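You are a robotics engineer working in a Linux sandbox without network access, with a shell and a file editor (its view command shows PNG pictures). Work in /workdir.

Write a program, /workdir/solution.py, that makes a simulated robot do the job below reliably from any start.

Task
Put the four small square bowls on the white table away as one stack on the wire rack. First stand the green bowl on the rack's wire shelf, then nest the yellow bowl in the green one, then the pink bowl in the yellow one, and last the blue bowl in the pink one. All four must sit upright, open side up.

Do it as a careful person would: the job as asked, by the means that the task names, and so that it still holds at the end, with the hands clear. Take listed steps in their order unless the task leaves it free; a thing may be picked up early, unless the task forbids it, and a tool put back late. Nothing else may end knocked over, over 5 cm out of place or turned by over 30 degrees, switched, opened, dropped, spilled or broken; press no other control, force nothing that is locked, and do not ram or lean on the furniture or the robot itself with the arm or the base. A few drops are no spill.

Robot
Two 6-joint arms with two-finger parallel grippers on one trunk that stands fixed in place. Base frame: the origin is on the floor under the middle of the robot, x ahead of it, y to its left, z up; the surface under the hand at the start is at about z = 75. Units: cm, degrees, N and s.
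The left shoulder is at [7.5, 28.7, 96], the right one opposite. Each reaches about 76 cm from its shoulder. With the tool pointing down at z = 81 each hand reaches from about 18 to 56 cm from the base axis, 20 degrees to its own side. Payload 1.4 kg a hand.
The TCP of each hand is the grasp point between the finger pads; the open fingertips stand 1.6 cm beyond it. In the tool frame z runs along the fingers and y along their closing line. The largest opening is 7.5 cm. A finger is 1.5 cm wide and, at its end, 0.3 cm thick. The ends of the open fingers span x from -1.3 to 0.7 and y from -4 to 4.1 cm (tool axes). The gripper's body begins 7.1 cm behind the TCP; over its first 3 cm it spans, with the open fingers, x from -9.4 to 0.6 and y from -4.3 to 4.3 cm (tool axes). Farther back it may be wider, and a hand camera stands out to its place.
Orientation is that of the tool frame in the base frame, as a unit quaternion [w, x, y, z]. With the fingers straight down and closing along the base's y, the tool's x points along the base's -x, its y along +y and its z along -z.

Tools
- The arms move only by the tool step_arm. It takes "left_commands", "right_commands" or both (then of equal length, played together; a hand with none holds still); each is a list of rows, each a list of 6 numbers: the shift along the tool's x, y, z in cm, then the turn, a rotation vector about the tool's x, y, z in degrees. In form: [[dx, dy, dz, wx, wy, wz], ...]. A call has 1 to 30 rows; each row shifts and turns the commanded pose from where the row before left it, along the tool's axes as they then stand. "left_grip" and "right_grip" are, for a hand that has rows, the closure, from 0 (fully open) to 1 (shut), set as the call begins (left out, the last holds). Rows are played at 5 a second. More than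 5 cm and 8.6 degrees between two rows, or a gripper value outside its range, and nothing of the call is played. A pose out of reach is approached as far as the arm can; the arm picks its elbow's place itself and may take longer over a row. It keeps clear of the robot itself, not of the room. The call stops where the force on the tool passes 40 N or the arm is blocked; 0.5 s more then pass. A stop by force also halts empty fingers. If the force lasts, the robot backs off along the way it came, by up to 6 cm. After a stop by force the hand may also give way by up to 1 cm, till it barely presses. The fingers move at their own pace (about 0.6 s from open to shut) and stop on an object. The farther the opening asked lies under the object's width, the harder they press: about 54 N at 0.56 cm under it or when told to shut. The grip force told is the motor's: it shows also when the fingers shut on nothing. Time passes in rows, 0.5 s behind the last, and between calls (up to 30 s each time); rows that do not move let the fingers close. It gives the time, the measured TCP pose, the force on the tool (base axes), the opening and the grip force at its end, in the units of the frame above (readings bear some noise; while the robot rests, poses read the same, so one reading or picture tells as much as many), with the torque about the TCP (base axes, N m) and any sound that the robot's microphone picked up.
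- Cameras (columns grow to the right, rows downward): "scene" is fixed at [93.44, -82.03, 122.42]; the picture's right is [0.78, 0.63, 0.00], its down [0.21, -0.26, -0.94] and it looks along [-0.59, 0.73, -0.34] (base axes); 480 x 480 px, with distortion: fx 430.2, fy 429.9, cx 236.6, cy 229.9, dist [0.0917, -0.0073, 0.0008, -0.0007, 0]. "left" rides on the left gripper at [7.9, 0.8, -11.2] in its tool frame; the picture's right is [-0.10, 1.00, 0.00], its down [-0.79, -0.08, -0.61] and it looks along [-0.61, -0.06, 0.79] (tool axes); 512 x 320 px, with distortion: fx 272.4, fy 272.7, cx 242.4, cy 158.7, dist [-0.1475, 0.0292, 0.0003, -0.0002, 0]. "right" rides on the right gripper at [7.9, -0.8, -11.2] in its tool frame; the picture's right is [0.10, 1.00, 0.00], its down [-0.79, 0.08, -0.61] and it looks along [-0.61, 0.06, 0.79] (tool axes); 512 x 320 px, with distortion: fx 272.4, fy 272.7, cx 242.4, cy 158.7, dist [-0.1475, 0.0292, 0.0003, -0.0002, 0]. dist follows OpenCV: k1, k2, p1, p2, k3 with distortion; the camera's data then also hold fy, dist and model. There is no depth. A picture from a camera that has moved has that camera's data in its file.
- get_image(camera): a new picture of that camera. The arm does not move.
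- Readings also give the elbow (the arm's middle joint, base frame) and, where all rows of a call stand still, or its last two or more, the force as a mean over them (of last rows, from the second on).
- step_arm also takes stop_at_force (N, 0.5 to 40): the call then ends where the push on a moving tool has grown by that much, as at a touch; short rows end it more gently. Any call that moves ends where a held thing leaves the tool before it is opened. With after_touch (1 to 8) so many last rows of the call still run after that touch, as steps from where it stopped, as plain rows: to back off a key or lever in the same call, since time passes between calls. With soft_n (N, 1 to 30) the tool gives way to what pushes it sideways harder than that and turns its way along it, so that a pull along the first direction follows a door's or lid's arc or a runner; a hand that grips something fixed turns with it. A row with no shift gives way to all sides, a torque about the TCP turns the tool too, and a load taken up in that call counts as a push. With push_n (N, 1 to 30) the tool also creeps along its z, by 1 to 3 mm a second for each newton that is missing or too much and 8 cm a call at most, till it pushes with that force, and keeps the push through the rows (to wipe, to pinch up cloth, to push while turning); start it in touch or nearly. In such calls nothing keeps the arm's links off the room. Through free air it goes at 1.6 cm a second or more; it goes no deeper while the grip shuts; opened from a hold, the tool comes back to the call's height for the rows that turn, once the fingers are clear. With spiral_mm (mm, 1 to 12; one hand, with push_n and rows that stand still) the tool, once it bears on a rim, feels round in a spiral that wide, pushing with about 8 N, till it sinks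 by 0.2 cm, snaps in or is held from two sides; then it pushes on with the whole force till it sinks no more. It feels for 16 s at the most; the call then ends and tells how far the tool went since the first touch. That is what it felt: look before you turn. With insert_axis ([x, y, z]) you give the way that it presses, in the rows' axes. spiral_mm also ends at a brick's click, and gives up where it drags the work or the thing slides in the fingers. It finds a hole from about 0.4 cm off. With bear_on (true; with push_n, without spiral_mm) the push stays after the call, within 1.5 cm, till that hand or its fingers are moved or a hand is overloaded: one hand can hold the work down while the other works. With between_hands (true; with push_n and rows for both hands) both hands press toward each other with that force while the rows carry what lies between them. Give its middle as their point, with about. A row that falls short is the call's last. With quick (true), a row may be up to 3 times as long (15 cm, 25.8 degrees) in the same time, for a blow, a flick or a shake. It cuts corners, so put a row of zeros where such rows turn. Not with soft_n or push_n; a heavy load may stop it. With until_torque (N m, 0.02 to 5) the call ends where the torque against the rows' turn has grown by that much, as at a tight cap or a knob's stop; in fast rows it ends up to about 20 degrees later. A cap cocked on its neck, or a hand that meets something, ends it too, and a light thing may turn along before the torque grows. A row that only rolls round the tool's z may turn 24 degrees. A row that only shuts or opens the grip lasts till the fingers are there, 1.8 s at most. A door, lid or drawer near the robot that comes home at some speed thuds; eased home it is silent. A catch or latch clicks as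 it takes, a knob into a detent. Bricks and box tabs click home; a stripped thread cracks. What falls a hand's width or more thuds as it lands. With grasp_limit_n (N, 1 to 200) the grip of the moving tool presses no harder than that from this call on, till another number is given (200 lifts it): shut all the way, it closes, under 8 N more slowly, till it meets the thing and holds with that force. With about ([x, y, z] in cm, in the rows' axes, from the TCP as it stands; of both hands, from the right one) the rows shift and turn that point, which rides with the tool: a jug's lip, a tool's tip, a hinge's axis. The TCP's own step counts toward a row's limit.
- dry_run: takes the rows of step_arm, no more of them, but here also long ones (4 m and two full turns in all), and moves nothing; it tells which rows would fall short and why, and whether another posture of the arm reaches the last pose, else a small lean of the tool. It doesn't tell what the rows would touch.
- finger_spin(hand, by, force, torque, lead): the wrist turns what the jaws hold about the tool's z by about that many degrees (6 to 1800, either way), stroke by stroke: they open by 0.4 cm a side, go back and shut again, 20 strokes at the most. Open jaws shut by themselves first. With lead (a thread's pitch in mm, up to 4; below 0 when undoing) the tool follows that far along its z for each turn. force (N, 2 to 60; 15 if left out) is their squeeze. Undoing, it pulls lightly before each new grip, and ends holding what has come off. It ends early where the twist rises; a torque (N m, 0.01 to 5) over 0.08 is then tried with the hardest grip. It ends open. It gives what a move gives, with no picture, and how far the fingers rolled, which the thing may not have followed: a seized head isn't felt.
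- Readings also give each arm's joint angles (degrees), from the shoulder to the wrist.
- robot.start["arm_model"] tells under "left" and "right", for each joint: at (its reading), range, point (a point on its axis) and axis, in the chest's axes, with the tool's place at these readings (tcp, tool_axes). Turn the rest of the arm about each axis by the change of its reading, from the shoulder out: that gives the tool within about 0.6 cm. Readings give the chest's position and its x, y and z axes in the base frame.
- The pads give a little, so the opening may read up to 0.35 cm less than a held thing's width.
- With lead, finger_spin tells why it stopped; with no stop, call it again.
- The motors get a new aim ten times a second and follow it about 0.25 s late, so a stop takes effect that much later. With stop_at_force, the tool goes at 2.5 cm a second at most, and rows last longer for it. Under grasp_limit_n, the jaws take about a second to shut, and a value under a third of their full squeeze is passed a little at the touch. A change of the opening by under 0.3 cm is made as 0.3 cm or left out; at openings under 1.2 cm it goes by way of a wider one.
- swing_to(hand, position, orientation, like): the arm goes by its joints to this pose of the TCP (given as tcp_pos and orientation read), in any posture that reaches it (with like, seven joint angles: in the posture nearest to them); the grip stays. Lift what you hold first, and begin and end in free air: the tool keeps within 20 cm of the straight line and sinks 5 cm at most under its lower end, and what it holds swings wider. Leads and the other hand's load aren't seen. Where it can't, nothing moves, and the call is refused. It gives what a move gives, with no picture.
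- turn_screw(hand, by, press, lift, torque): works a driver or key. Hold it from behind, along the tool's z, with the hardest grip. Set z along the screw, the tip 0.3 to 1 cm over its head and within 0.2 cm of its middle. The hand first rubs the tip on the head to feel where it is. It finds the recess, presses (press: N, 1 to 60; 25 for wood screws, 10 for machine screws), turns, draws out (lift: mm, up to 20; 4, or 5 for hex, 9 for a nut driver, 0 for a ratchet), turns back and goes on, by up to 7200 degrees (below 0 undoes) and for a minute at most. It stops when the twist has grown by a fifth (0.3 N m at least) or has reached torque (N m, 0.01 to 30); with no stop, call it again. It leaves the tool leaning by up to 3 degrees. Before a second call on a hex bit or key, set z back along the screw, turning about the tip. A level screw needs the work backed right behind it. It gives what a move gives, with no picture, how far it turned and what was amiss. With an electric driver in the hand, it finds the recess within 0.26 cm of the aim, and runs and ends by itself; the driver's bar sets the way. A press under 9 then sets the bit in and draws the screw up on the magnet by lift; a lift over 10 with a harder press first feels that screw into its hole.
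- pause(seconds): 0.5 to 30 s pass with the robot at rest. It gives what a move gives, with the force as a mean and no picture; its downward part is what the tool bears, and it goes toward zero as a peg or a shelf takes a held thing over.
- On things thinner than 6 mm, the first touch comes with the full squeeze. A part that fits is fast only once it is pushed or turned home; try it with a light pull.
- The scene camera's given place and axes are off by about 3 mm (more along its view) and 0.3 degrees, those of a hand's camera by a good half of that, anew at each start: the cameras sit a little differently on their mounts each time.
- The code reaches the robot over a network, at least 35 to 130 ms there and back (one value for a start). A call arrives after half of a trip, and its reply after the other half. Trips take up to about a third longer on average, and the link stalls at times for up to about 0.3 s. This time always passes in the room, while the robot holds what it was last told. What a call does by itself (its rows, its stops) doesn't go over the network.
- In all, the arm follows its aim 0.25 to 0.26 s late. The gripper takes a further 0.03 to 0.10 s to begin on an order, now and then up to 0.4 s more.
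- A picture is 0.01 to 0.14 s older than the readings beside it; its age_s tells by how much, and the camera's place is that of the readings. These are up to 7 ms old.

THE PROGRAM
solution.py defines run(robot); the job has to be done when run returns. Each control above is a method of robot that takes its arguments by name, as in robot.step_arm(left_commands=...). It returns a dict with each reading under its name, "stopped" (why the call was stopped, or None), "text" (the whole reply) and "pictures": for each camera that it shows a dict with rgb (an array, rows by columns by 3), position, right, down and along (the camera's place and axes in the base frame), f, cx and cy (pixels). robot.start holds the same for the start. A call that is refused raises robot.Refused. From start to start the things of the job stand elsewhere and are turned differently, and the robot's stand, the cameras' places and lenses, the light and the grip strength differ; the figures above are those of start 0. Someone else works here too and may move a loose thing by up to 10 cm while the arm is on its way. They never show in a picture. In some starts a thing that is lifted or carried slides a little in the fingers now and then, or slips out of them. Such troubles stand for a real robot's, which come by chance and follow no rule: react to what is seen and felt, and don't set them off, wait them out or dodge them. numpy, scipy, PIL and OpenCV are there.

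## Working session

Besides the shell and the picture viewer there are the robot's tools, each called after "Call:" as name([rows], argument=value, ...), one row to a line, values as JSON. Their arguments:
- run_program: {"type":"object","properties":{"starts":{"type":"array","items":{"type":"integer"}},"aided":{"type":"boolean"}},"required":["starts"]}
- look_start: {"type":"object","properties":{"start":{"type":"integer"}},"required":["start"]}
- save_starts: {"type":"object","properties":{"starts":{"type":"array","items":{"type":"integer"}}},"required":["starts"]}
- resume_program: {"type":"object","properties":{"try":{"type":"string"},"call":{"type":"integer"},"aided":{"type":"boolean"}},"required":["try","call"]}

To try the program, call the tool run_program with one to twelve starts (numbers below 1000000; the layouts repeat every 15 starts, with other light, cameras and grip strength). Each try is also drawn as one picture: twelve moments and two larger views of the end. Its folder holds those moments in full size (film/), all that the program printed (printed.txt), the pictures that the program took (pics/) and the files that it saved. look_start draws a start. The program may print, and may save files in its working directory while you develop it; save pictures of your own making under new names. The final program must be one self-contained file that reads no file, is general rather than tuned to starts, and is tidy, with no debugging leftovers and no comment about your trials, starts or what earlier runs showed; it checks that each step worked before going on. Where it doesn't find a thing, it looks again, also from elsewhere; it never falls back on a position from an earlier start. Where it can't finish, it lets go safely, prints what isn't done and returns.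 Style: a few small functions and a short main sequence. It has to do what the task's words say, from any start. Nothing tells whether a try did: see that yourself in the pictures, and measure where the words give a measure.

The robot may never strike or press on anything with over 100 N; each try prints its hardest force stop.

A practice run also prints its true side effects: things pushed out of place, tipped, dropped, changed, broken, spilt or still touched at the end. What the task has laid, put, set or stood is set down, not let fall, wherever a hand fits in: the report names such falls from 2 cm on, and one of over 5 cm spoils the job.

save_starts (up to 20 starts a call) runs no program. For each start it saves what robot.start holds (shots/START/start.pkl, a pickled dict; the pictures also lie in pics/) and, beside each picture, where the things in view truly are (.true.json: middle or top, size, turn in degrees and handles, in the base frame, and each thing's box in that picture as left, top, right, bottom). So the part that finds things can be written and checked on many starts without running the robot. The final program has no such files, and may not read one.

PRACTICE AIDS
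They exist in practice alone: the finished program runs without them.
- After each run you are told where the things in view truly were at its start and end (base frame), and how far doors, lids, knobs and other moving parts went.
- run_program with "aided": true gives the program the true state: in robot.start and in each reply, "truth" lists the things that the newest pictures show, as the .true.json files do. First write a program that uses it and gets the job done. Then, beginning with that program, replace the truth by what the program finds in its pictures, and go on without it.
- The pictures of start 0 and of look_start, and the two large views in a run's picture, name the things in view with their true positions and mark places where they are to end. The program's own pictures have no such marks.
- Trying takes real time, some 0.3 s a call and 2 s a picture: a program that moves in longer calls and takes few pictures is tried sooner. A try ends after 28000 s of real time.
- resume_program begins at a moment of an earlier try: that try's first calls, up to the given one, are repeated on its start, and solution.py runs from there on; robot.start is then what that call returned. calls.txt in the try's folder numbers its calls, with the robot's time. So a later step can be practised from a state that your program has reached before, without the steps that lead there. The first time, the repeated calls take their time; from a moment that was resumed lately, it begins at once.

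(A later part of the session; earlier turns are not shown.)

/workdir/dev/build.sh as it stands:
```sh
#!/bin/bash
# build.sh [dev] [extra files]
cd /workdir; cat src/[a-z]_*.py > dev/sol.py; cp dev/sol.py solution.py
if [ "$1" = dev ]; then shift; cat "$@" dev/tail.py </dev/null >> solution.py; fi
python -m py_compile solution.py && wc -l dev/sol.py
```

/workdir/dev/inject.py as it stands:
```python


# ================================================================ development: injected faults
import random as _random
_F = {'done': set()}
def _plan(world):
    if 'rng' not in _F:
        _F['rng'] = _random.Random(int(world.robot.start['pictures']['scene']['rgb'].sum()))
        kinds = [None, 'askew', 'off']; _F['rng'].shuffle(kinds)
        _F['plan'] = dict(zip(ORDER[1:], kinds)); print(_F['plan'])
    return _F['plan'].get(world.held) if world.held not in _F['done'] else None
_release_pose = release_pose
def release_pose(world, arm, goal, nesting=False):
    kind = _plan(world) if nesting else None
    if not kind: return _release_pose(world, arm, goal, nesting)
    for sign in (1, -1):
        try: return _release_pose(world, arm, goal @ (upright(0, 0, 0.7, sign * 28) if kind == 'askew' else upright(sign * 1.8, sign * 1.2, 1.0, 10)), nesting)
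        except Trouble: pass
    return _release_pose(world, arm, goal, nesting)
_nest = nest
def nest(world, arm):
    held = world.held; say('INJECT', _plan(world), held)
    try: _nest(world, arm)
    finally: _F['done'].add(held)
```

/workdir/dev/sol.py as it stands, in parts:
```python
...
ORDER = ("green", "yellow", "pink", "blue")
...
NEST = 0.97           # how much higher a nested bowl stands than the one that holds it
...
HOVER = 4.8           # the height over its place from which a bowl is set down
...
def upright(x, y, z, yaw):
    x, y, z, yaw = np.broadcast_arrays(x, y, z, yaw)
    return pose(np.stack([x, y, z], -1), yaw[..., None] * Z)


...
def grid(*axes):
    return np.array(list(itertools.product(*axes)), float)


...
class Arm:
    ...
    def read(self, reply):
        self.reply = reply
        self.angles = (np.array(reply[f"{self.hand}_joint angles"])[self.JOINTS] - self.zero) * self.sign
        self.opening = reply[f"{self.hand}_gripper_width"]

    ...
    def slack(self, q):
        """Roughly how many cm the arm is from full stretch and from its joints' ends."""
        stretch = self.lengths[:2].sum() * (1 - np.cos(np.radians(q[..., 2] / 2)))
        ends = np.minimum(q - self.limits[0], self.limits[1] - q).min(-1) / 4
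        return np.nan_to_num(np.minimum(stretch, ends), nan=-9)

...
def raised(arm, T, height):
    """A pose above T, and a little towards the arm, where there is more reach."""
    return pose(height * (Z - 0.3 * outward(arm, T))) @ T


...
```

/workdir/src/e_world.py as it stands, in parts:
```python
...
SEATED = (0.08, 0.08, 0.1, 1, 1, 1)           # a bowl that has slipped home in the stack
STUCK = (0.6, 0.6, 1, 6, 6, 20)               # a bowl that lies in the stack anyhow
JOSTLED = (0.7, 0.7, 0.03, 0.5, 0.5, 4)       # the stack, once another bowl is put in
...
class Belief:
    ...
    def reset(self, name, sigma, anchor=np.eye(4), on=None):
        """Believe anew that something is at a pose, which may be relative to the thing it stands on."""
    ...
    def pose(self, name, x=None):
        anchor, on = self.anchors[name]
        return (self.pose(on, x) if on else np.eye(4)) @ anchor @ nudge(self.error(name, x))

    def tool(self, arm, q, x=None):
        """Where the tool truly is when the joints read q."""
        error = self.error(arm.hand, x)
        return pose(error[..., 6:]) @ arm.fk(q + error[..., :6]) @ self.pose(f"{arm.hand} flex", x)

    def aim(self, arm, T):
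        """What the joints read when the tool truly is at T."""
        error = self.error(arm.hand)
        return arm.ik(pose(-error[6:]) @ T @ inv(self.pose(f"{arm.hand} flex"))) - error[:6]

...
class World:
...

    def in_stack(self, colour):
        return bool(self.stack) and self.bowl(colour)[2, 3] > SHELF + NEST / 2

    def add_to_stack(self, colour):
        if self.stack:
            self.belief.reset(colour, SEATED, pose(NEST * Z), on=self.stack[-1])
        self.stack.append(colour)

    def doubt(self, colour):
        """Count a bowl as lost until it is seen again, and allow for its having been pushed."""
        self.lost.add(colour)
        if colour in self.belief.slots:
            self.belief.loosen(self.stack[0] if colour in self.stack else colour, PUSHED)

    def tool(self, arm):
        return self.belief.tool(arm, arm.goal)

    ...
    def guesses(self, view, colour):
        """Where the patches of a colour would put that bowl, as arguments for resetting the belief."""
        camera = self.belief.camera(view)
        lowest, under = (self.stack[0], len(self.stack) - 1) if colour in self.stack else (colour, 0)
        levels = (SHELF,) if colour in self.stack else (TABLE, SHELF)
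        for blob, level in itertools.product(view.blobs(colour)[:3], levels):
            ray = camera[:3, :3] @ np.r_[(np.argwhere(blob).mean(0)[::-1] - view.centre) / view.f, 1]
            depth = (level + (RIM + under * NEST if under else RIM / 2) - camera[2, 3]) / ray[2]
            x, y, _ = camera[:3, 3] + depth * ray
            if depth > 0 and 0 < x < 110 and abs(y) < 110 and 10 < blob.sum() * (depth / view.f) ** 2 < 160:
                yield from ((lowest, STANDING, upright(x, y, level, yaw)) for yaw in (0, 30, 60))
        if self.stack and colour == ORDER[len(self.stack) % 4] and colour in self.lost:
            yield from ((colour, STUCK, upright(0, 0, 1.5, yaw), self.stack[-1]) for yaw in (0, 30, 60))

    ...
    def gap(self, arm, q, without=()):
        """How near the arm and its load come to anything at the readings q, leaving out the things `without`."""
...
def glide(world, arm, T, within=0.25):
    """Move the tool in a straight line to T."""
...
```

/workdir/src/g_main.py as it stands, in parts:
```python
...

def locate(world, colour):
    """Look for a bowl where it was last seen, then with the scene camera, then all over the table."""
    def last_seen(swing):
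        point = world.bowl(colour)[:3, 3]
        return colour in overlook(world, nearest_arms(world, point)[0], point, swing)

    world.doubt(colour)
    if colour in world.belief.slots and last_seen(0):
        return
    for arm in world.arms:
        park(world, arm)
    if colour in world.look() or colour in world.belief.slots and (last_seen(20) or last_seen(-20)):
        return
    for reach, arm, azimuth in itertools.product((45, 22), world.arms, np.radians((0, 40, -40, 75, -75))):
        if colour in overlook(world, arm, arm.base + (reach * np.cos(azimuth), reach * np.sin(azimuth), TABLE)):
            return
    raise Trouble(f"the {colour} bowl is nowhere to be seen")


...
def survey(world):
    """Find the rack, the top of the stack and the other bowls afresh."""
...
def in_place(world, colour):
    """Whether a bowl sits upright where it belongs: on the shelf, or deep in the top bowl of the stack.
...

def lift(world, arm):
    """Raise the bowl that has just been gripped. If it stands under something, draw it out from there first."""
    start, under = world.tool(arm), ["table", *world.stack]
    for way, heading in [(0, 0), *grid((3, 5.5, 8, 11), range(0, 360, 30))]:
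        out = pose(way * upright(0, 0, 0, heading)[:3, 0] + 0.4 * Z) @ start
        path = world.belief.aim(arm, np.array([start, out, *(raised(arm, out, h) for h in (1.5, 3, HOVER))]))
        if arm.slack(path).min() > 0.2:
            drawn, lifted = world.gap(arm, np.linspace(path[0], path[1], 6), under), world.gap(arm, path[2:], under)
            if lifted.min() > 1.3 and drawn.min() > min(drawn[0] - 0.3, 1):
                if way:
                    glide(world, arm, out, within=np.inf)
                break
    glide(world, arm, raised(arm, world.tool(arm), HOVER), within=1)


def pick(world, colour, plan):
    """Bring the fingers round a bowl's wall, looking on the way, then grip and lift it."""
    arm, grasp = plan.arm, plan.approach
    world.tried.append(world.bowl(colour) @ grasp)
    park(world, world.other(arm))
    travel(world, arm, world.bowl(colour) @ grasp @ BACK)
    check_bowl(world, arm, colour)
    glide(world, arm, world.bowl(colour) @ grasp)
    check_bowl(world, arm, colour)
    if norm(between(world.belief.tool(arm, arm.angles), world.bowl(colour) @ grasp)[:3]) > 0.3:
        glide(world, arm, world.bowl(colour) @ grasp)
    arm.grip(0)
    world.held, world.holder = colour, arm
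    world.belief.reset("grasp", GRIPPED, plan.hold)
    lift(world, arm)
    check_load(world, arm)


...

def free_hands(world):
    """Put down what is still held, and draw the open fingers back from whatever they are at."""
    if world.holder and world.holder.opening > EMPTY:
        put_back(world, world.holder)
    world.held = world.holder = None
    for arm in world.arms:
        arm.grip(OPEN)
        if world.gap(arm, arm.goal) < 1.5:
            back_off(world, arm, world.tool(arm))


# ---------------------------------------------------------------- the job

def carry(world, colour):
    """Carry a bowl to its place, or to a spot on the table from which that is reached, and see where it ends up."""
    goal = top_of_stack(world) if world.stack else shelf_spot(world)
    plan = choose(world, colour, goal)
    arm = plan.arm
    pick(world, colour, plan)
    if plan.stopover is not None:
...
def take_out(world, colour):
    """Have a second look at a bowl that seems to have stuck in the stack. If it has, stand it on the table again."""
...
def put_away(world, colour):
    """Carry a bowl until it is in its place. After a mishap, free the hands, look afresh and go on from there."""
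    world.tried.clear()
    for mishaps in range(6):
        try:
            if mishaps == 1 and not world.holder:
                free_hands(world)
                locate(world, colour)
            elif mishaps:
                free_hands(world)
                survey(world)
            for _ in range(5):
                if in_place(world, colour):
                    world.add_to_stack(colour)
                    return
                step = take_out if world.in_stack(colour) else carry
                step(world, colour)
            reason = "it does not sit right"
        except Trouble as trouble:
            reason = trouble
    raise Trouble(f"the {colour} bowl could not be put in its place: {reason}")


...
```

Call:
run_program(starts=[53,54,57,59,48], aided=true)

```text
start 53: the program ran to its end; ended at 271 s after 156 calls; force stops 0; side effects: none; picture: runs/021_start53/film.png
truly, at the start (base frame, cm): square bowl middle [71.5, -43.8, 77.2], turned -96.0 degrees; wire rack top [68.1, -8.9, 89.9], turned -90.0 degrees; square bowl middle [28.0, -7.3, 77.2], turned 75.0 degrees; square bowl middle [43.4, 3.0, 77.2], turned 73.0 degrees; yellow bowl top [28.0, -7.3, 75.4], turned 75.0 degrees; square bowl middle [44.9, -21.7, 77.2], turned 167.0 degrees; pink bowl top [43.4, 3.0, 75.4], turned 73.0 degrees; wire rack middle [68.3, -9.3, 83.5], turned -90.0 degrees
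truly, at the end (base frame, cm): square bowl middle [67.9, -8.7, 92.1], turned -7.0 degrees; wire rack top [68.1, -8.9, 89.9], turned -90.0 degrees; square bowl middle [67.9, -8.7, 93.1], turned -7.0 degrees; green bowl top [67.9, -8.7, 90.3], turned -7.0 degrees; square bowl middle [67.9, -8.7, 94.0], turned 83.0 degrees; yellow bowl top [67.9, -8.7, 91.3], turned -7.0 degrees; square bowl middle [67.9, -8.7, 95.0], turned 173.0 degrees
{'yellow': 'off', 'pink': None, 'blue': 'askew'}
looks 46 cpu 45 t 271.4 ['pick: the yellow bowl has moved'] 1

start 54: the program ran to its end; ended at 273 s after 146 calls; force stops 0; side effects: none; picture: runs/021_start54/film.png
truly, at the start (base frame, cm): square bowl middle [20.4, -73.6, 77.2], turned -78.0 degrees; wire rack top [44.6, -51.7, 89.9], turned -135.0 degrees; square bowl middle [20.1, -22.6, 77.2], turned -63.0 degrees; green bowl top [20.4, -73.6, 75.4], turned -78.0 degrees; square bowl middle [40.7, -25.5, 77.2], turned 112.0 degrees; square bowl middle [17.3, -47.2, 77.2], turned -17.0 degrees; pink bowl top [40.7, -25.5, 75.4], turned 112.0 degrees; wire rack middle [44.5, -52.1, 83.5], turned -135.0 degrees
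truly, at the end (base frame, cm): square bowl middle [46.5, -51.7, 92.1], turned -38.0 degrees; wire rack top [44.6, -51.7, 89.9], turned -135.0 degrees; square bowl middle [46.5, -51.7, 93.1], turned 52.0 degrees; green bowl top [46.5, -51.7, 90.3], turned -38.0 degrees; square bowl middle [46.5, -51.7, 94.0], turned 142.0 degrees; yellow bowl top [46.5, -51.7, 91.3], turned 52.0 degrees; square bowl middle [46.5, -51.7, 95.0], turned -128.0 degrees; pink bowl top [46.5, -51.7, 92.3], turned 142.0 degrees; wire rack middle [44.5, -52.1, 83.5], turned -135.0 degrees
{'yellow': 'askew', 'pink': 'off', 'blue': None}
looks 46 cpu 44 t 273.2 ['pick: the green bowl has moved'] 1

start 57: the program ran to its end; ended at 967 s after 449 calls; force stops 0; side effects: yellow bowl tipped; picture: runs/021_start57/film.png
truly, at the start (base frame, cm): square bowl middle [57.4, -11.2, 77.2], turned -39.0 degrees; wire rack top [68.1, 19.4, 89.9], turned -90.0 degrees; square bowl middle [30.7, 13.1, 77.2], turned 169.0 degrees; green bowl top [57.4, -11.2, 75.4], turned -39.0 degrees; square bowl middle [48.0, 24.7, 77.2], turned 19.0 degrees; yellow bowl top [30.7, 13.1, 75.4], turned 169.0 degrees; square bowl middle [50.0, 4.6, 77.2], turned 118.0 degrees; pink bowl top [48.0, 24.7, 75.4], turned 19.0 degrees; wire rack middle [68.3, 19.0, 83.5], turned -90.0 degrees
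truly, at the end (base frame, cm): square bowl middle [64.9, 22.0, 92.1], turned 4.0 degrees; square bowl middle [60.3, 23.5, 77.2], turned -50.0 degrees; green bowl top [64.9, 22.0, 90.3], turned 4.0 degrees; square bowl middle [49.4, 20.3, 77.2], turned 58.0 degrees; yellow bowl top [60.3, 23.5, 78.9], turned -50.0 degrees; square bowl middle [50.0, 4.6, 77.2], turned 118.0 degrees; pink bowl top [49.4, 20.3, 75.4], turned 58.0 degrees
{'yellow': 'off', 'pink': 'askew', 'blue': None}
Not put away: pink, blue, because the pink bowl could not be put in its place: the yellow bowl is nowhere to be seen.
looks 146 cpu 153 t 967.1 ['pick: the yellow bowl has moved', 'nest: the stack is not in sight', 'locate: the yellow bowl is nowhere to be seen', 'survey: the yellow bowl is nowhere to be seen'] 9

start 59: the program ran to its end; ended at 284 s after 165 calls; force stops 0; side effects: none; picture: runs/021_start59/film.png
truly, at the start (base frame, cm): square bowl middle [56.8, -40.0, 77.2], turned -178.0 degrees; wire rack top [68.1, -9.1, 89.9], turned -90.0 degrees; square bowl middle [32.0, -4.0, 77.2], turned 47.0 degrees; green bowl top [56.8, -40.0, 75.4], turned -178.0 degrees; square bowl middle [50.5, 4.5, 77.2], turned -112.0 degrees; yellow bowl top [32.0, -4.0, 75.4], turned 47.0 degrees; square bowl middle [50.3, -16.4, 77.2], turned 76.0 degrees; pink bowl top [50.5, 4.5, 75.4], turned -112.0 degrees
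truly, at the end (base frame, cm): square bowl middle [67.4, -7.6, 92.1], turned -104.0 degrees; square bowl middle [67.4, -7.6, 93.1], turned -14.0 degrees; square bowl middle [67.4, -7.6, 94.0], turned -104.0 degrees; square bowl middle [67.4, -7.6, 95.0], turned 166.0 degrees
{'yellow': None, 'pink': 'off', 'blue': 'askew'}
looks 46 cpu 49 t 284.4 ['pick: the blue bowl has moved'] 1

start 48: the program ran to its end; ended at 288 s after 155 calls; force stops 0; side effects: none; picture: runs/021_start48/film.png
truly, at the start (base frame, cm): square bowl middle [71.3, -22.2, 77.2], turned -26.0 degrees; wire rack top [68.1, 7.9, 89.9], turned -90.0 degrees; square bowl middle [27.7, 14.1, 77.2], turned 6.0 degrees; green bowl top [71.3, -22.2, 75.4], turned -26.0 degrees; square bowl middle [46.8, 17.7, 77.2], turned -128.0 degrees; yellow bowl top [27.7, 14.1, 75.4], turned 6.0 degrees; square bowl middle [48.6, -5.4, 77.2], turned -172.0 degrees; pink bowl top [46.8, 17.7, 75.4], turned -128.0 degrees
truly, at the end (base frame, cm): square bowl middle [63.5, 10.2, 92.1], turned 10.0 degrees; square bowl middle [63.5, 10.2, 93.1], turned 100.0 degrees; green bowl top [63.5, 10.2, 90.3], turned 10.0 degrees; square bowl middle [63.5, 10.2, 94.0], turned -80.0 degrees; yellow bowl top [63.5, 10.2, 91.3], turned 100.0 degrees; square bowl middle [63.5, 10.2, 95.0], turned -170.0 degrees; pink bowl top [63.5, 10.2, 92.3], turned -80.0 degrees
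{'yellow': 'askew', 'pink': None, 'blue': 'off'}
looks 46 cpu 45 t 288.4 ['pick: the yellow bowl has moved'] 1
```

```bash
cd /workdir && grep -n 'INJECT\|TROUBLE\|^>>\|^<<\|LOOK\|truth \[(' runs/021_start57/log.txt | cut -c1-190 | awk '/INJECT.*pink$/{p=1} p' | head -50
```

```text
361:INJECT askew pink
364:LOOK 37 call 122 left ['pink', 'yellow'] cpu 0.1 cal [-0.06  0.11  0.1   0.9   0.01  2.59  0.49 -0.34  0.13] [ 0.08 -0.07  0.01  0.02  0.05 -0.05]
367:       truth [([69.5, 20.0, 92.1], -51.0, 0), ([69.5, 20.0, 93.1], -141.0, 0), ([68.3, 20.1, 99.8], 67.0, 9)]
374:LOOK 38 call 128 left ['green', 'pink', 'yellow'] cpu 0.1 cal [-0.06  0.1   0.09  0.91  0.01  2.58  0.49 -0.34  0.13] [ 0.04 -0.09 -0.09 -0.1   0.07  0.08]
378:       truth [([69.5, 20.0, 92.1], -51.0, 0), ([69.5, 20.0, 93.1], -141.0, 0), ([68.6, 20.2, 97.0], 67.0, 7)]
382:>> let_go left
389:LOOK 39 call 135 left ['green', 'pink'] cpu 0.1 cal [-0.06  0.1   0.09  0.91  0.01  2.58  0.49 -0.34  0.13] [ 0.02 -0.01  0.04  0.03  0.02 -0.02]
392:       truth [([69.1, 20.0, 92.1], -46.0, 0), ([69.1, 20.0, 93.1], -136.0, 0), ([69.1, 20.1, 94.7], 67.0, 1)]
393:>> in_place pink
394:<< in_place (np.False_, [-0.05, -0.02, 1.74], 3.1) cpu 0.0
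395:>> take_out pink
396:>> locate pink
399:LOOK 40 call 137 left ['green', 'pink'] cpu 0.1 cal [-0.07  0.09  0.1   0.92  0.    2.58  0.5  -0.34  0.12] [ 0.05 -0.03  0.08 -0.04  0.15  0.11]
402:       truth [([69.1, 20.0, 92.1], -46.0, 0), ([69.1, 20.0, 93.1], -136.0, 0), ([69.1, 20.1, 94.7], 67.0, 1)]
403:>> in_place pink
404:<< in_place (np.False_, [-0.16, 0.3, 1.82], 1.9) cpu 0.0
405:>> choose pink
406:<< choose ('left', (array([-1., 50.]), np.int64(2)), False, 'lean 0') cpu 0.9
407:>> pick pink
410:LOOK 41 call 139 left ['green', 'pink'] cpu 0.1 cal [-0.06  0.1   0.11  0.91  0.03  2.59  0.5  -0.34  0.12] [ 0.04  0.07 -0.08 -0.11  0.25  0.16]
413:       truth [([69.1, 20.0, 92.1], -46.0, 0), ([69.1, 20.0, 93.1], -136.0, 0), ([69.1, 20.1, 94.7], 67.0, 1)]
416:LOOK 42 call 141 left ['green', 'pink', 'yellow'] cpu 0.1 cal [-0.06  0.12  0.09  0.91  0.04  2.59  0.5  -0.34  0.13] [-0.05 -0.09  0.03  0.04  0.12  0.03]
420:       truth [([69.1, 20.0, 92.1], -46.0, 0), ([69.1, 20.0, 93.1], -136.0, 0), ([69.1, 20.1, 94.7], 67.0, 1)]
425:LOOK 43 call 145 left ['pink'] cpu 0.2 cal [-0.06  0.12  0.09  0.91  0.04  2.59  0.5  -0.34  0.13] [0. 0. 0. 0. 0. 0.]
427:       truth [([67.1, 20.8, 92.1], -40.0, 0), ([66.3, 21.5, 94.6], -131.0, 33), ([67.5, 20.2, 98.8], 68.0, 1)]
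428:>> free_hands
429:>> set_down left
430:>> bring_over left
433:LOOK 44 call 147 left ['blue', 'pink'] cpu 0.1 cal [-0.06  0.12  0.09  0.92  0.04  2.58  0.5  -0.33  0.12] [ 0.04  0.03 -0.02 -0.03  0.03  0.01]
436:       truth [([66.1, 21.1, 92.1], -44.0, 0), ([65.5, 21.7, 94.2], -134.0, 25), ([47.3, 18.5, 82.1], 22.0, 0)]
442:>> let_go left
451:>> survey
454:LOOK 45 call 158 scene ['blue', 'pink', 'yellow'] cpu 0.2 cal  
458:       truth [([66.1, 21.1, 92.1], -44.0, 0), ([65.5, 21.7, 94.2], -134.0, 25)]
461:LOOK 46 call 160 right ['blue', 'pink'] cpu 0.2 cal [-0.07 -0.18 -0.14 -1.04 -0.43 -1.25 -0.09 -0.6   0.  ] [ 0.01 -0.05 -0.01  0.04  0.02 -0.07]
464:       truth [([66.1, 21.1, 92.1], -44.0, 0), ([65.5, 21.7, 94.2], -134.0, 25)]
469:LOOK 47 call 163 left ['blue', 'pink'] cpu 0.2 cal [-0.04  0.1   0.07  0.92  0.01  2.53  0.42 -0.29  0.11] [-0.02  0.08 -0.07  0.05 -0.15 -0.17]
472:       truth [([66.1, 21.1, 92.1], -44.0, 0), ([65.5, 21.7, 94.2], -134.0, 25)]
473:>> locate_rack
474:>> find_rack
475:<< find_rack ('(68.00 18.80 75.00 yaw 90.0 tilt 0.0)', 0.43) cpu 6.2
479:LOOK 48 call 166 left ['blue'] cpu 0.1 cal [-0.04  0.1   0.08  0.91  0.02  2.52  0.43 -0.29  0.12] [-0.07 -0.03 -0.03  0.07 -0.08 -0.08]
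481:       truth [([66.1, 21.1, 92.1], -44.0, 0), ([65.5, 21.7, 94.2], -134.0, 25)]
482:>> find_rack
483:<< find_rack ('(68.40 19.20 75.00 yaw 89.0 tilt 0.0)', 0.46) cpu 8.3
484:>> in_place pink
485:<< in_place (np.False_, [-25.78, 0.24, -15.49], 0.5) cpu 0.0
486:>> choose pink
487:<< choose ('left', (array([ 1., 55.]), np.int64(1)), False, 'lean 0') cpu 0.9
488:>> pick pink
```

View /workdir/runs/021_start57/film.png

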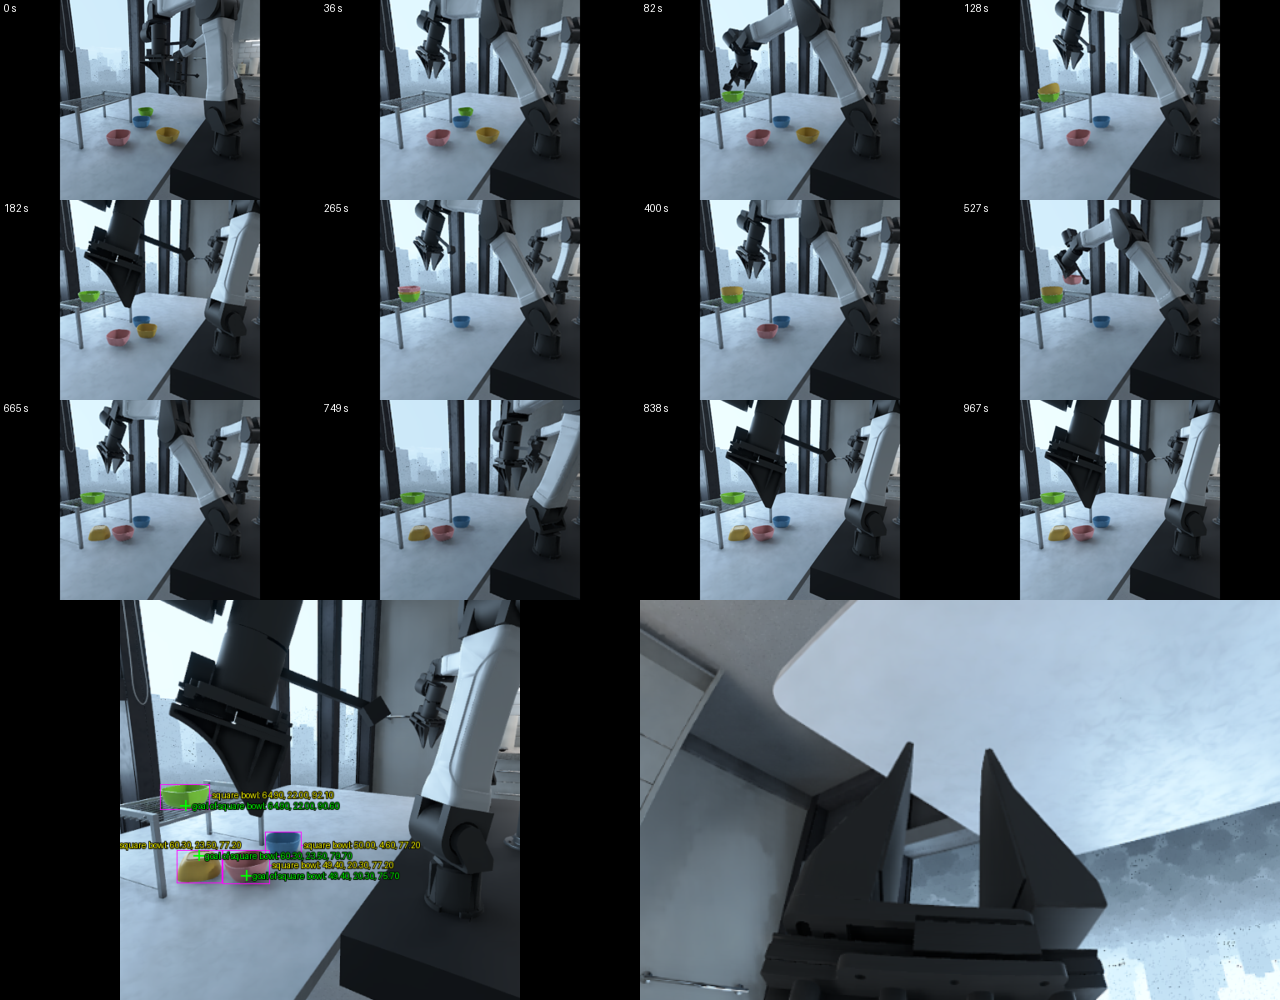

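```bash
cd /workdir && sed -n 407,427p runs/021_start57/log.txt | cut -c1-200; python - <<'EOF'
import glob,re,numpy as np
out=[];n=0
for f in sorted(glob.glob('runs/0[012]*/log.txt')):
    if f[5:8]<'009': continue
    prev=None
    for l in open(f):
        if l.startswith('>> pick'): prev=None; n+=1
        m=re.search(r'inhand \[(.*)\]',l)
        if m:
            v=np.array(m[1].split(),float)
            if prev is not None: d=v-prev; out.append((np.linalg.norm(d[:3]),np.linalg.norm(d[3:]),f,l.split()[0]))
            prev=v
print(n,len(out))
for o in sorted(out)[-6:]: print(o)
for o in sorted(out,key=lambda o:o[1])[-6:]: print(o)
EOF
grep -l 'not in the hand\|does not lie' runs/*/log.txt
```

```text
>> pick pink
   call 138 left 7 rows t 268.1 tcp [61.53, 16.47, 102.05] F [2.8, -0.9, 2.8] w 3.05 0.1  
   settle 0.7 0.36/0.3 -> 0.36/0.3 in 0 slack 5.7 lead [-0.15  0.36  0.2  -0.2  -0.25  0.25]
LOOK 41 call 139 left ['green', 'pink'] cpu 0.1 cal [-0.06  0.1   0.11  0.91  0.03  2.59  0.5  -0.34  0.12] [ 0.04  0.07 -0.08 -0.11  0.25  0.16]
       green (69.49 19.75 89.91 yaw 43.8 tilt 1.0) err [ 0.36 -0.28  0.01] yaw -0.2 truetilt 0 z [89.9, 94.3] 
       pink (69.15 19.79 92.56 yaw 69.1 tilt 0.8) err [ 0.05 -0.34  0.06] yaw 2.1 truetilt 1 z [92.4, 97.0] 
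       truth [([69.1, 20.0, 92.1], -46.0, 0), ([69.1, 20.0, 93.1], -136.0, 0), ([69.1, 20.1, 94.7], 67.0, 1)]
   call 140 left 9 rows t 270.8 tcp [66.73, 15.64, 97.58] F [-13.8, 3.8, -3.1] w 3.05 0.0  
   settle 0.25 0.19/0.4 -> 0.19/0.4 in 0 slack 3.5 lead [ 0.15  0.5  -0.2  -0.2   0.25  0.11]
LOOK 42 call 141 left ['green', 'pink', 'yellow'] cpu 0.1 cal [-0.06  0.12  0.09  0.91  0.04  2.59  0.5  -0.34  0.13] [-0.05 -0.09  0.03  0.04  0.12  0.03]
       green (69.46 19.78 89.91 yaw 43.9 tilt 1.1) err [ 0.32 -0.24  0.01] yaw -0.1 truetilt 0 z [89.9, 94.3] 
       yellow (69.44 19.82 90.82 yaw 43.8 tilt 1.5) err [ 0.29 -0.21 -0.08] yaw -0.2 truetilt 0 z [90.9, 95.3] 
       pink (69.23 19.82 92.50 yaw 69.1 tilt 0.8) err [ 0.13 -0.31 -0.  ] yaw 2.1 truetilt 1 z [92.4, 97.0] 
       truth [([69.1, 20.0, 92.1], -46.0, 0), ([69.1, 20.0, 93.1], -136.0, 0), ([69.1, 20.1, 94.7], 67.0, 1)]
   call 142 left 3 rows t 272.4 tcp [66.75, 15.64, 97.63] F [-6.5, 1.6, -0.4] w 0.23 54.1  
   call 143 left 7 rows t 274.5 tcp [65.28, 15.97, 101.22] F [-0.7, 0.6, -2.6] w 0.22 54.3  
   call 144 left 1 rows t 275.5 tcp [65.22, 16.06, 101.76] F [-9.2, 4.0, -6.5] w 0.22 53.6  
   settle 1 1.08/1.1 -> 0.55/0.8 in 1 slack 2.6 lead [-0.08 -0.49 -1.26  0.63 -0.25 -0.14]
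LOOK 43 call 145 left ['pink'] cpu 0.2 cal [-0.06  0.12  0.09  0.91  0.04  2.59  0.5  -0.34  0.13] [0. 0. 0. 0. 0. 0.]
       pink (67.49 20.09 96.69 yaw 69.3 tilt 0.8) err [ 0.01 -0.13  0.09] yaw 1.3 truetilt 1 z [96.5, 101.1] inhand [-0.06  0.11 -0.02  0.39  0.09  0.15]
       truth [([67.1, 20.8, 92.1], -40.0, 0), ([66.3, 21.5, 94.6], -131.0, 33), ([67.5, 20.2, 98.8], 68.0, 1)]
370 606
(np.float64(0.2102379604162864), np.float64(0.7392563831310486), 'runs/016_start54/log.txt', 'blue')
(np.float64(0.21213203435596423), np.float64(1.3584181977579657), 'runs/012_start49/log.txt', 'blue')
(np.float64(0.21610182784974308), np.float64(0.8825531145489204), 'runs/012_start46/log.txt', 'yellow')
(np.float64(0.22045407685048604), np.float64(3.310030211342488), 'runs/019_start77/log.txt', 'green')
(np.float64(0.22825424421026652), np.float64(0.40657102700512243), 'runs/009_start2/log.txt', 'green')
(np.float64(0.45705579528105755), np.float64(16.529310330440286), 'runs/009_start5/log.txt', 'blue')
(np.float64(0.0806225774829855), np.float64(2.2458405998645588), 'runs/013_start54/log.txt', 'green')
(np.float64(0.022360679774997894), np.float64(2.6208586379276544), 'runs/013_start56/log.txt', 'green')
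(np.float64(0.103440804327886), np.float64(3.1069599289337475), 'runs/013_start51/log.txt', 'blue')
(np.float64(0.12649110640673517), np.float64(3.124179892387761), 'runs/019_start77/log.txt', 'pink')
(np.float64(0.22045407685048604), np.float64(3.310030211342488), 'runs/019_start77/log.txt', 'green')
(np.float64(0.45705579528105755), np.float64(16.529310330440286), 'runs/009_start5/log.txt', 'blue')
runs/009_start12/log.txt
runs/014_start53/log.txt
runs/014_start54/log.txt
runs/014_start57/log.txt
runs/014_start59/log.txt
```

```bash
cd /workdir && grep -n -B14 -A6 'not in the hand\|does not lie' runs/009_start12/log.txt | cut -c1-190 | head -50; echo ======; grep -n 'blue.*inhand' -A2 runs/009_start5/log.txt | cut -c1-220
```

```text
129-        obs yellow ok [392.     1.     0.     1.     0.74   0.11   1.25]
130-LOOK 11 call 39 left ['blue', 'yellow'] cpu 0.1 cal [ 0.17 -0.03 -0.35  1.12  0.17  2.51  0.04  0.16 -0.33] [-0.08 -0.08 -0.04 -0.09  0.04  0.16]
131-       yellow (28.86 13.95 79.69 yaw -12.0 tilt 0.4) err [-0.33  0.36  0.19] yaw -1.0 truetilt 0 z [79.5, 83.9] inhand [-0.04  0.07  0.11 -0.15 -0.27 -1.28]
132-       blue (49.82 4.67 74.97 yaw 28.6 tilt 0.3) err [-0.17  0.07 -0.03] yaw 0.6 truetilt 0 z [75.0, 79.4] 
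133-       truth [([68.0, 19.0, 92.1], -62.0, 0), ([29.2, 13.6, 81.7], 169.0, 0)]
134->> nest left
135-   call 40 left 30 rows t 86.9 tcp [61.97, 23.07, 102.57] F [-13.7, 1.8, -5.7] w 0.25 53.7  
136-   call 41 left 4 rows t 88.3 tcp [64.19, 22.83, 100.63] F [-8.0, 1.5, -2.8] w 0.25 54.0  
137-   settle 0.7 0.25/0.7 -> 0.25/0.7 in 0 slack 2.2 lead [ 0.15  0.5  -0.2  -0.2  -0.15 -0.14]
138-        obs green ok [124.     0.86   0.     1.     0.22   0.59   2.72]
139-        obs yellow NO [472.     0.47   0.     0.97]
140-LOOK 12 call 42 left ['green'] cpu 0.1 cal [ 0.18 -0.04 -0.41  1.19  0.16  2.52  0.02  0.16 -0.35] [ 0.02  0.   -0.08 -0.07 -0.02  0.02]
141-       green (67.75 19.52 89.95 yaw 27.1 tilt 0.6) err [-0.23  0.52  0.05] yaw -0.9 truetilt 0 z [89.9, 94.3] 
142-       truth [([68.0, 19.0, 92.1], -62.0, 0), ([66.6, 19.1, 98.1], -59.0, 1)]
143:!! TROUBLE in nest the yellow bowl does not lie in the hand as it should
144->> free_hands
145->> set_down left
146-   call 43 left 26 rows t 94.3 tcp [38.48, 18.73, 84.11] F [-1.1, -1.1, 2.4] w 0.25 54.2  
147-   settle 0.7 0.11/0.5 -> 0.11/0.5 in 0 slack 11.7 lead [ 0.15  0.5   0.2  -0.2   0.25  0.25]
148-        obs blue ok [125.     0.97   0.     0.94   0.55   0.41   2.16]
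149-        obs pink ok [274.     1.     0.02   0.99   0.36   0.09   1.44]
======
267:       blue (48.14 -4.47 79.59 yaw 1.6 tilt 0.8) err [0.14 0.21 0.29] yaw 0.6 truetilt 2 z [79.2, 83.9] inhand [-0.06  0.06  0.14 -0.27  0.55 -1.09]
268-       truth [([62.5, 8.6, 92.1], -91.0, 0), ([62.5, 8.6, 93.1], -91.0, 0), ([62.5, 8.6, 94.0], -91.0, 0), ([48.0, -4.7, 81.5], -89.0, 2)]
269->> nest left
--
276:       blue (60.91 9.82 97.57 yaw -2.8 tilt 0.8) err [ 0.02  0.59 -0.03] yaw 0.2 truetilt 2 z [97.4, 102.2] inhand [-0.04 -0.03 -0.01 -0.02  0.61 -0.21]
277-       truth [([62.5, 8.6, 92.1], -91.0, 0), ([62.5, 8.6, 93.1], -91.0, 0), ([62.5, 8.6, 94.0], -91.0, 0), ([60.9, 9.2, 99.8], -93.0, 2)]
278-   call 83 left 4 rows t 150.2 tcp [61.84, 13.51, 99.89] F [-1.5, 0.1, 1.2] w 0.27 57.6  
--
288:       blue (62.10 9.34 96.04 yaw -4.2 tilt 2.8) err [-0.21  0.69  0.34] yaw -1.2 truetilt 1 z [95.6, 100.2] inhand [ 0.32  0.05  0.26  0.62 17.07 -1.58]
289-       truth [([62.5, 8.6, 92.1], -91.0, 0), ([62.5, 8.6, 93.1], -91.0, 0), ([62.5, 8.6, 94.0], -91.0, 0), ([62.4, 8.6, 97.9], -93.0, 1)]
290-   call 88 left 3 rows t 154.0 tcp [62.48, 13.25, 97.86] F [7.5, -1.5, 2.4] w 0.27 56.9  
```

```bash
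cd /workdir && python - <<'EOF'
def sub(path, a, b):
    path='src/'+path
    s=open(path).read(); assert s.count(a)==1,(path,a); open(path,'w').write(s.replace(a,b))
s=open('src/g_main.py').read()
a=s.index('def lift('); b=s.index('def pick(')
s=s[:a]+'''def draw_out(world, arm):
    """If the bowl that has just been gripped stands under something, draw it out from there."""
    start, under = world.tool(arm), ["table", *world.stack]
    for way, heading in [(0, 0), *grid((3, 5.5, 8, 11), range(0, 360, 30))]:
        out = pose(way * upright(0, 0, 0, heading)[:3, 0] + 0.4 * Z) @ start
        path = world.belief.aim(arm, np.array([start, out, *(raised(arm, out, h) for h in (1.5, 3, HOVER))]))
        if arm.slack(path).min() > 0.2:
            drawn, lifted = world.gap(arm, np.linspace(path[0], path[1], 6), under), world.gap(arm, path[2:], under)
            if lifted.min() > 1.3 and drawn.min() > min(drawn[0] - 0.3, 1):
                if way:
                    glide(world, arm, out, within=np.inf)
                return


def lift(world, arm):
    """Raise the bowl that has just been gripped; out of the stack, straight up at first if the arm can."""
    stacked = world.in_stack(world.held)
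    if not stacked:
        draw_out(world, arm)
    start = world.tool(arm)
    if stacked and arm.slack(world.belief.aim(arm, pose(3 * Z) @ start)) > 0.1:
        glide(world, arm, pose(3 * Z) @ start, within=np.inf)
    glide(world, arm, raised(arm, start, HOVER), within=1)


'''+s[b:]
open('src/g_main.py','w').write(s)
sub('g_main.py','''        free_hands(world)
        survey(world)


def put_away(world, colour):
    """Carry a bowl until it is in its place. After a mishap, free the hands, look afresh and go on from there."""
''','''        free_hands(world)
        world.doubt_top()
        survey(world)


def advance(world):
    """Take the next step with the bowl whose turn it is."""
    colour = world.due()
    if in_place(world, colour):
        world.add_to_stack(colour)
    elif world.in_stack(colour):
        take_out(world, colour)
    else:
        carry(world, colour)


def put_away(world, colour):
    """Work until a bowl is in its place. After a mishap, free the hands, look afresh and go on from there."""
''')
sub('g_main.py','''                locate(world, colour)
            elif mishaps:''','''                locate(world, world.due())
            elif mishaps:''')
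sub('g_main.py','''            for _ in range(5):
                if in_place(world, colour):
                    world.add_to_stack(colour)
                    return
                step = take_out if world.in_stack(colour) else carry
                step(world, colour)
''','''            for _ in range(7):
                advance(world)
                if colour in world.stack:
                    return
''')
sub('e_world.py','''    def in_stack(self, colour):''','''    def due(self):
        return ORDER[len(self.stack)]

    def in_stack(self, colour):''')
sub('e_world.py','''    def doubt(self, colour):''','''    def doubt_top(self):
        """Count the top bowl as not yet nested, so that it is judged anew."""
        if len(self.stack) > 1:
            top = self.stack.pop()
            self.belief.reset(top, STUCK, pose(NEST * Z), on=self.stack[-1])

    def doubt(self, colour):''')
sub('e_world.py','''        if self.stack and colour == ORDER[len(self.stack) % 4] and colour in self.lost:''','''        if self.stack and colour in self.lost and colour == self.due():''')
sub('e_world.py','STUCK = (0.6, 0.6, 1, 6, 6, 20)  ','STUCK = (0.8, 0.8, 1, 9, 9, 20)  ')
EOF
grep -n "due()" src/*.py; dev/build.sh dev dev/inject.py
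```

```text
src/e_world.py:167:        if self.stack and colour in self.lost and colour == self.due():
src/g_main.py:268:    colour = world.due()
src/g_main.py:284:                locate(world, world.due())
1217 dev/sol.py
```

```bash
cd /workdir && sed -i 's/if self.stack and colour in self.lost and colour == self.due():/if self.stack and colour in self.lost and ORDER.index(colour) == len(self.stack):/' src/e_world.py && dev/build.sh dev dev/inject.py
```

```text
1217 dev/sol.py
```

Call:
run_program(starts=[57,53,59,48,51,56], aided=true)

```text
start 57: the program ran to its end; ended at 280 s after 151 calls; force stops 0; side effects: none; picture: runs/022_start57/film.png
truly, at the start (base frame, cm): square bowl middle [57.4, -11.2, 77.2], turned -39.0 degrees; wire rack top [68.1, 19.4, 89.9], turned -90.0 degrees; square bowl middle [30.7, 13.1, 77.2], turned 169.0 degrees; green bowl top [57.4, -11.2, 75.4], turned -39.0 degrees; square bowl middle [48.0, 24.7, 77.2], turned 19.0 degrees; yellow bowl top [30.7, 13.1, 75.4], turned 169.0 degrees; square bowl middle [50.0, 4.6, 77.2], turned 118.0 degrees; pink bowl top [48.0, 24.7, 75.4], turned 19.0 degrees; wire rack middle [68.3, 19.0, 83.5], turned -90.0 degrees
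truly, at the end (base frame, cm): square bowl middle [69.2, 21.5, 92.1], turned -55.0 degrees; wire rack top [68.1, 19.4, 89.9], turned -90.0 degrees; square bowl middle [69.2, 21.5, 93.1], turned -55.0 degrees; green bowl top [69.2, 21.5, 90.3], turned -55.0 degrees; square bowl middle [69.2, 21.5, 94.0], turned 35.0 degrees; yellow bowl top [69.2, 21.5, 91.3], turned -55.0 degrees; square bowl middle [69.2, 21.5, 95.0], turned 125.0 degrees; pink bowl top [69.2, 21.5, 92.3], turned 35.0 degrees
{'yellow': None, 'pink': 'off', 'blue': 'askew'}
looks 44 cpu 48 t 280.4 [] 0

start 53: the program ran to its end; ended at 379 s after 210 calls; force stops 0; side effects: none; picture: runs/022_start53/film.png
truly, at the start (base frame, cm): square bowl middle [71.5, -43.8, 77.2], turned -96.0 degrees; wire rack top [68.1, -8.9, 89.9], turned -90.0 degrees; square bowl middle [28.0, -7.3, 77.2], turned 75.0 degrees; square bowl middle [43.4, 3.0, 77.2], turned 73.0 degrees; yellow bowl top [28.0, -7.3, 75.4], turned 75.0 degrees; square bowl middle [44.9, -21.7, 77.2], turned 167.0 degrees; pink bowl top [43.4, 3.0, 75.4], turned 73.0 degrees; wire rack middle [68.3, -9.3, 83.5], turned -90.0 degrees
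truly, at the end (base frame, cm): square bowl middle [64.1, -9.2, 92.1], turned 1.0 degrees; square bowl middle [64.1, -9.2, 93.1], turned 91.0 degrees; green bowl top [64.1, -9.2, 90.3], turned 1.0 degrees; square bowl middle [64.1, -9.2, 94.0], turned 91.0 degrees; square bowl middle [64.1, -9.2, 95.0], turned -89.0 degrees
{'yellow': 'off', 'pink': None, 'blue': 'askew'}
looks 62 cpu 64 t 378.5 ['pick: the yellow bowl is not in sight', 'take_out: the yellow bowl is not in sight', 'bring_over: the right arm was stopped (row 12 steps farther than a row can; nothing moved)', 'set_down: the right arm was stopped (row 12 steps farther than a row can; nothing moved)', 'pick: the right arm cannot reach that far', 'take_out: the right arm cannot reach that far'] 6

start 59: the program ran to its end; ended at 496 s after 259 calls; force stops 0; side effects: none; picture: runs/022_start59/film.png
truly, at the start (base frame, cm): square bowl middle [56.8, -40.0, 77.2], turned -178.0 degrees; wire rack top [68.1, -9.1, 89.9], turned -90.0 degrees; square bowl middle [32.0, -4.0, 77.2], turned 47.0 degrees; green bowl top [56.8, -40.0, 75.4], turned -178.0 degrees; square bowl middle [50.5, 4.5, 77.2], turned -112.0 degrees; yellow bowl top [32.0, -4.0, 75.4], turned 47.0 degrees; square bowl middle [50.3, -16.4, 77.2], turned 76.0 degrees; pink bowl top [50.5, 4.5, 75.4], turned -112.0 degrees
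truly, at the end (base frame, cm): square bowl middle [68.9, -4.8, 92.1], turned -114.0 degrees; wire rack top [68.1, -9.1, 89.9], turned -90.0 degrees; square bowl middle [68.9, -4.8, 93.1], turned -24.0 degrees; square bowl middle [68.9, -4.8, 94.0], turned -24.0 degrees; square bowl middle [68.9, -4.8, 95.0], turned 156.0 degrees
{'yellow': None, 'pink': 'off', 'blue': 'askew'}
looks 76 cpu 101 t 496.3 ['pick: the right arm cannot reach that far', 'take_out: the right arm cannot reach that far', 'pick: the blue bowl is not in the hand', 'take_out: the blue bowl is not in the hand', 'pick: the blue bowl is not in sight', 'take_out: the blue bowl is not in sight'] 6

start 48: the program ran to its end; ended at 283 s after 152 calls; force stops 0; side effects: none; picture: runs/022_start48/film.png
truly, at the start (base frame, cm): square bowl middle [71.3, -22.2, 77.2], turned -26.0 degrees; wire rack top [68.1, 7.9, 89.9], turned -90.0 degrees; square bowl middle [27.7, 14.1, 77.2], turned 6.0 degrees; green bowl top [71.3, -22.2, 75.4], turned -26.0 degrees; square bowl middle [46.8, 17.7, 77.2], turned -128.0 degrees; yellow bowl top [27.7, 14.1, 75.4], turned 6.0 degrees; square bowl middle [48.6, -5.4, 77.2], turned -172.0 degrees; pink bowl top [46.8, 17.7, 75.4], turned -128.0 degrees
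truly, at the end (base frame, cm): square bowl middle [65.6, 6.1, 92.1], turned 8.0 degrees; wire rack top [68.1, 7.9, 89.9], turned -90.0 degrees; square bowl middle [65.6, 6.1, 93.1], turned 98.0 degrees; green bowl top [65.6, 6.1, 90.3], turned 8.0 degrees; square bowl middle [65.6, 6.2, 94.0], turned -82.0 degrees; yellow bowl top [65.6, 6.1, 91.3], turned 98.0 degrees; square bowl middle [65.6, 6.2, 95.0], turned -172.0 degrees; pink bowl top [65.6, 6.1, 92.3], turned -82.0 degrees
{'yellow': 'askew', 'pink': None, 'blue': 'off'}
looks 44 cpu 46 t 283.2 [] 0

start 51: the program ran to its end; ended at 432 s after 229 calls; force stops 0; side effects: none; picture: runs/022_start51/film.png
truly, at the start (base frame, cm): square bowl middle [65.5, -31.8, 77.2], turned 150.0 degrees; wire rack top [73.0, 6.6, 89.9], turned -90.0 degrees; square bowl middle [32.2, 8.0, 77.2], turned 8.0 degrees; green bowl top [65.5, -31.8, 75.4], turned 150.0 degrees; square bowl middle [48.4, 18.1, 77.2], turned 141.0 degrees; yellow bowl top [32.2, 8.0, 75.4], turned 8.0 degrees; square bowl middle [48.1, -2.9, 77.2], turned 30.0 degrees; pink bowl top [48.4, 18.1, 75.4], turned 141.0 degrees
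truly, at the end (base frame, cm): square bowl middle [68.4, 10.0, 92.1], turned -159.0 degrees; square bowl middle [68.4, 10.0, 93.1], turned 111.0 degrees; green bowl top [68.4, 10.0, 90.3], turned -159.0 degrees; square bowl middle [68.4, 10.0, 94.0], turned -159.0 degrees; yellow bowl top [68.4, 10.0, 91.3], turned 111.0 degrees; square bowl middle [68.4, 10.0, 95.0], turned 111.0 degrees; pink bowl top [68.4, 10.0, 92.3], turned -159.0 degrees
{'yellow': 'askew', 'pink': None, 'blue': 'off'}
looks 60 cpu 77 t 432.2 ['pick: the yellow bowl has moved', 'nest: the left arm cannot reach that far'] 2

start 56: the program ran to its end; ended at 279 s after 153 calls; force stops 0; side effects: none; picture: runs/022_start56/film.png
truly, at the start (base frame, cm): square bowl middle [63.7, -37.9, 77.2], turned -74.0 degrees; wire rack top [73.1, -7.7, 89.9], turned -90.0 degrees; square bowl middle [33.0, -6.5, 77.2], turned -126.0 degrees; green bowl top [63.7, -37.9, 75.4], turned -74.0 degrees; square bowl middle [49.0, -3.5, 77.2], turned 25.0 degrees; yellow bowl top [33.0, -6.5, 75.4], turned -126.0 degrees; square bowl middle [53.0, -23.9, 77.2], turned -79.0 degrees; pink bowl top [49.0, -3.5, 75.4], turned 25.0 degrees
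truly, at the end (base frame, cm): square bowl middle [68.5, -14.1, 92.1], turned -95.0 degrees; wire rack top [73.1, -7.7, 89.9], turned -90.0 degrees; square bowl middle [68.5, -14.1, 93.1], turned 175.0 degrees; green bowl top [68.5, -14.1, 90.3], turned -95.0 degrees; square bowl middle [68.5, -14.1, 94.0], turned -5.0 degrees; yellow bowl top [68.5, -14.1, 91.3], turned 175.0 degrees; square bowl middle [68.5, -14.1, 95.0], turned -95.0 degrees; pink bowl top [68.5, -14.1, 92.3], turned -5.0 degrees
{'yellow': None, 'pink': 'off', 'blue': 'askew'}
looks 44 cpu 48 t 279.0 [] 0
```

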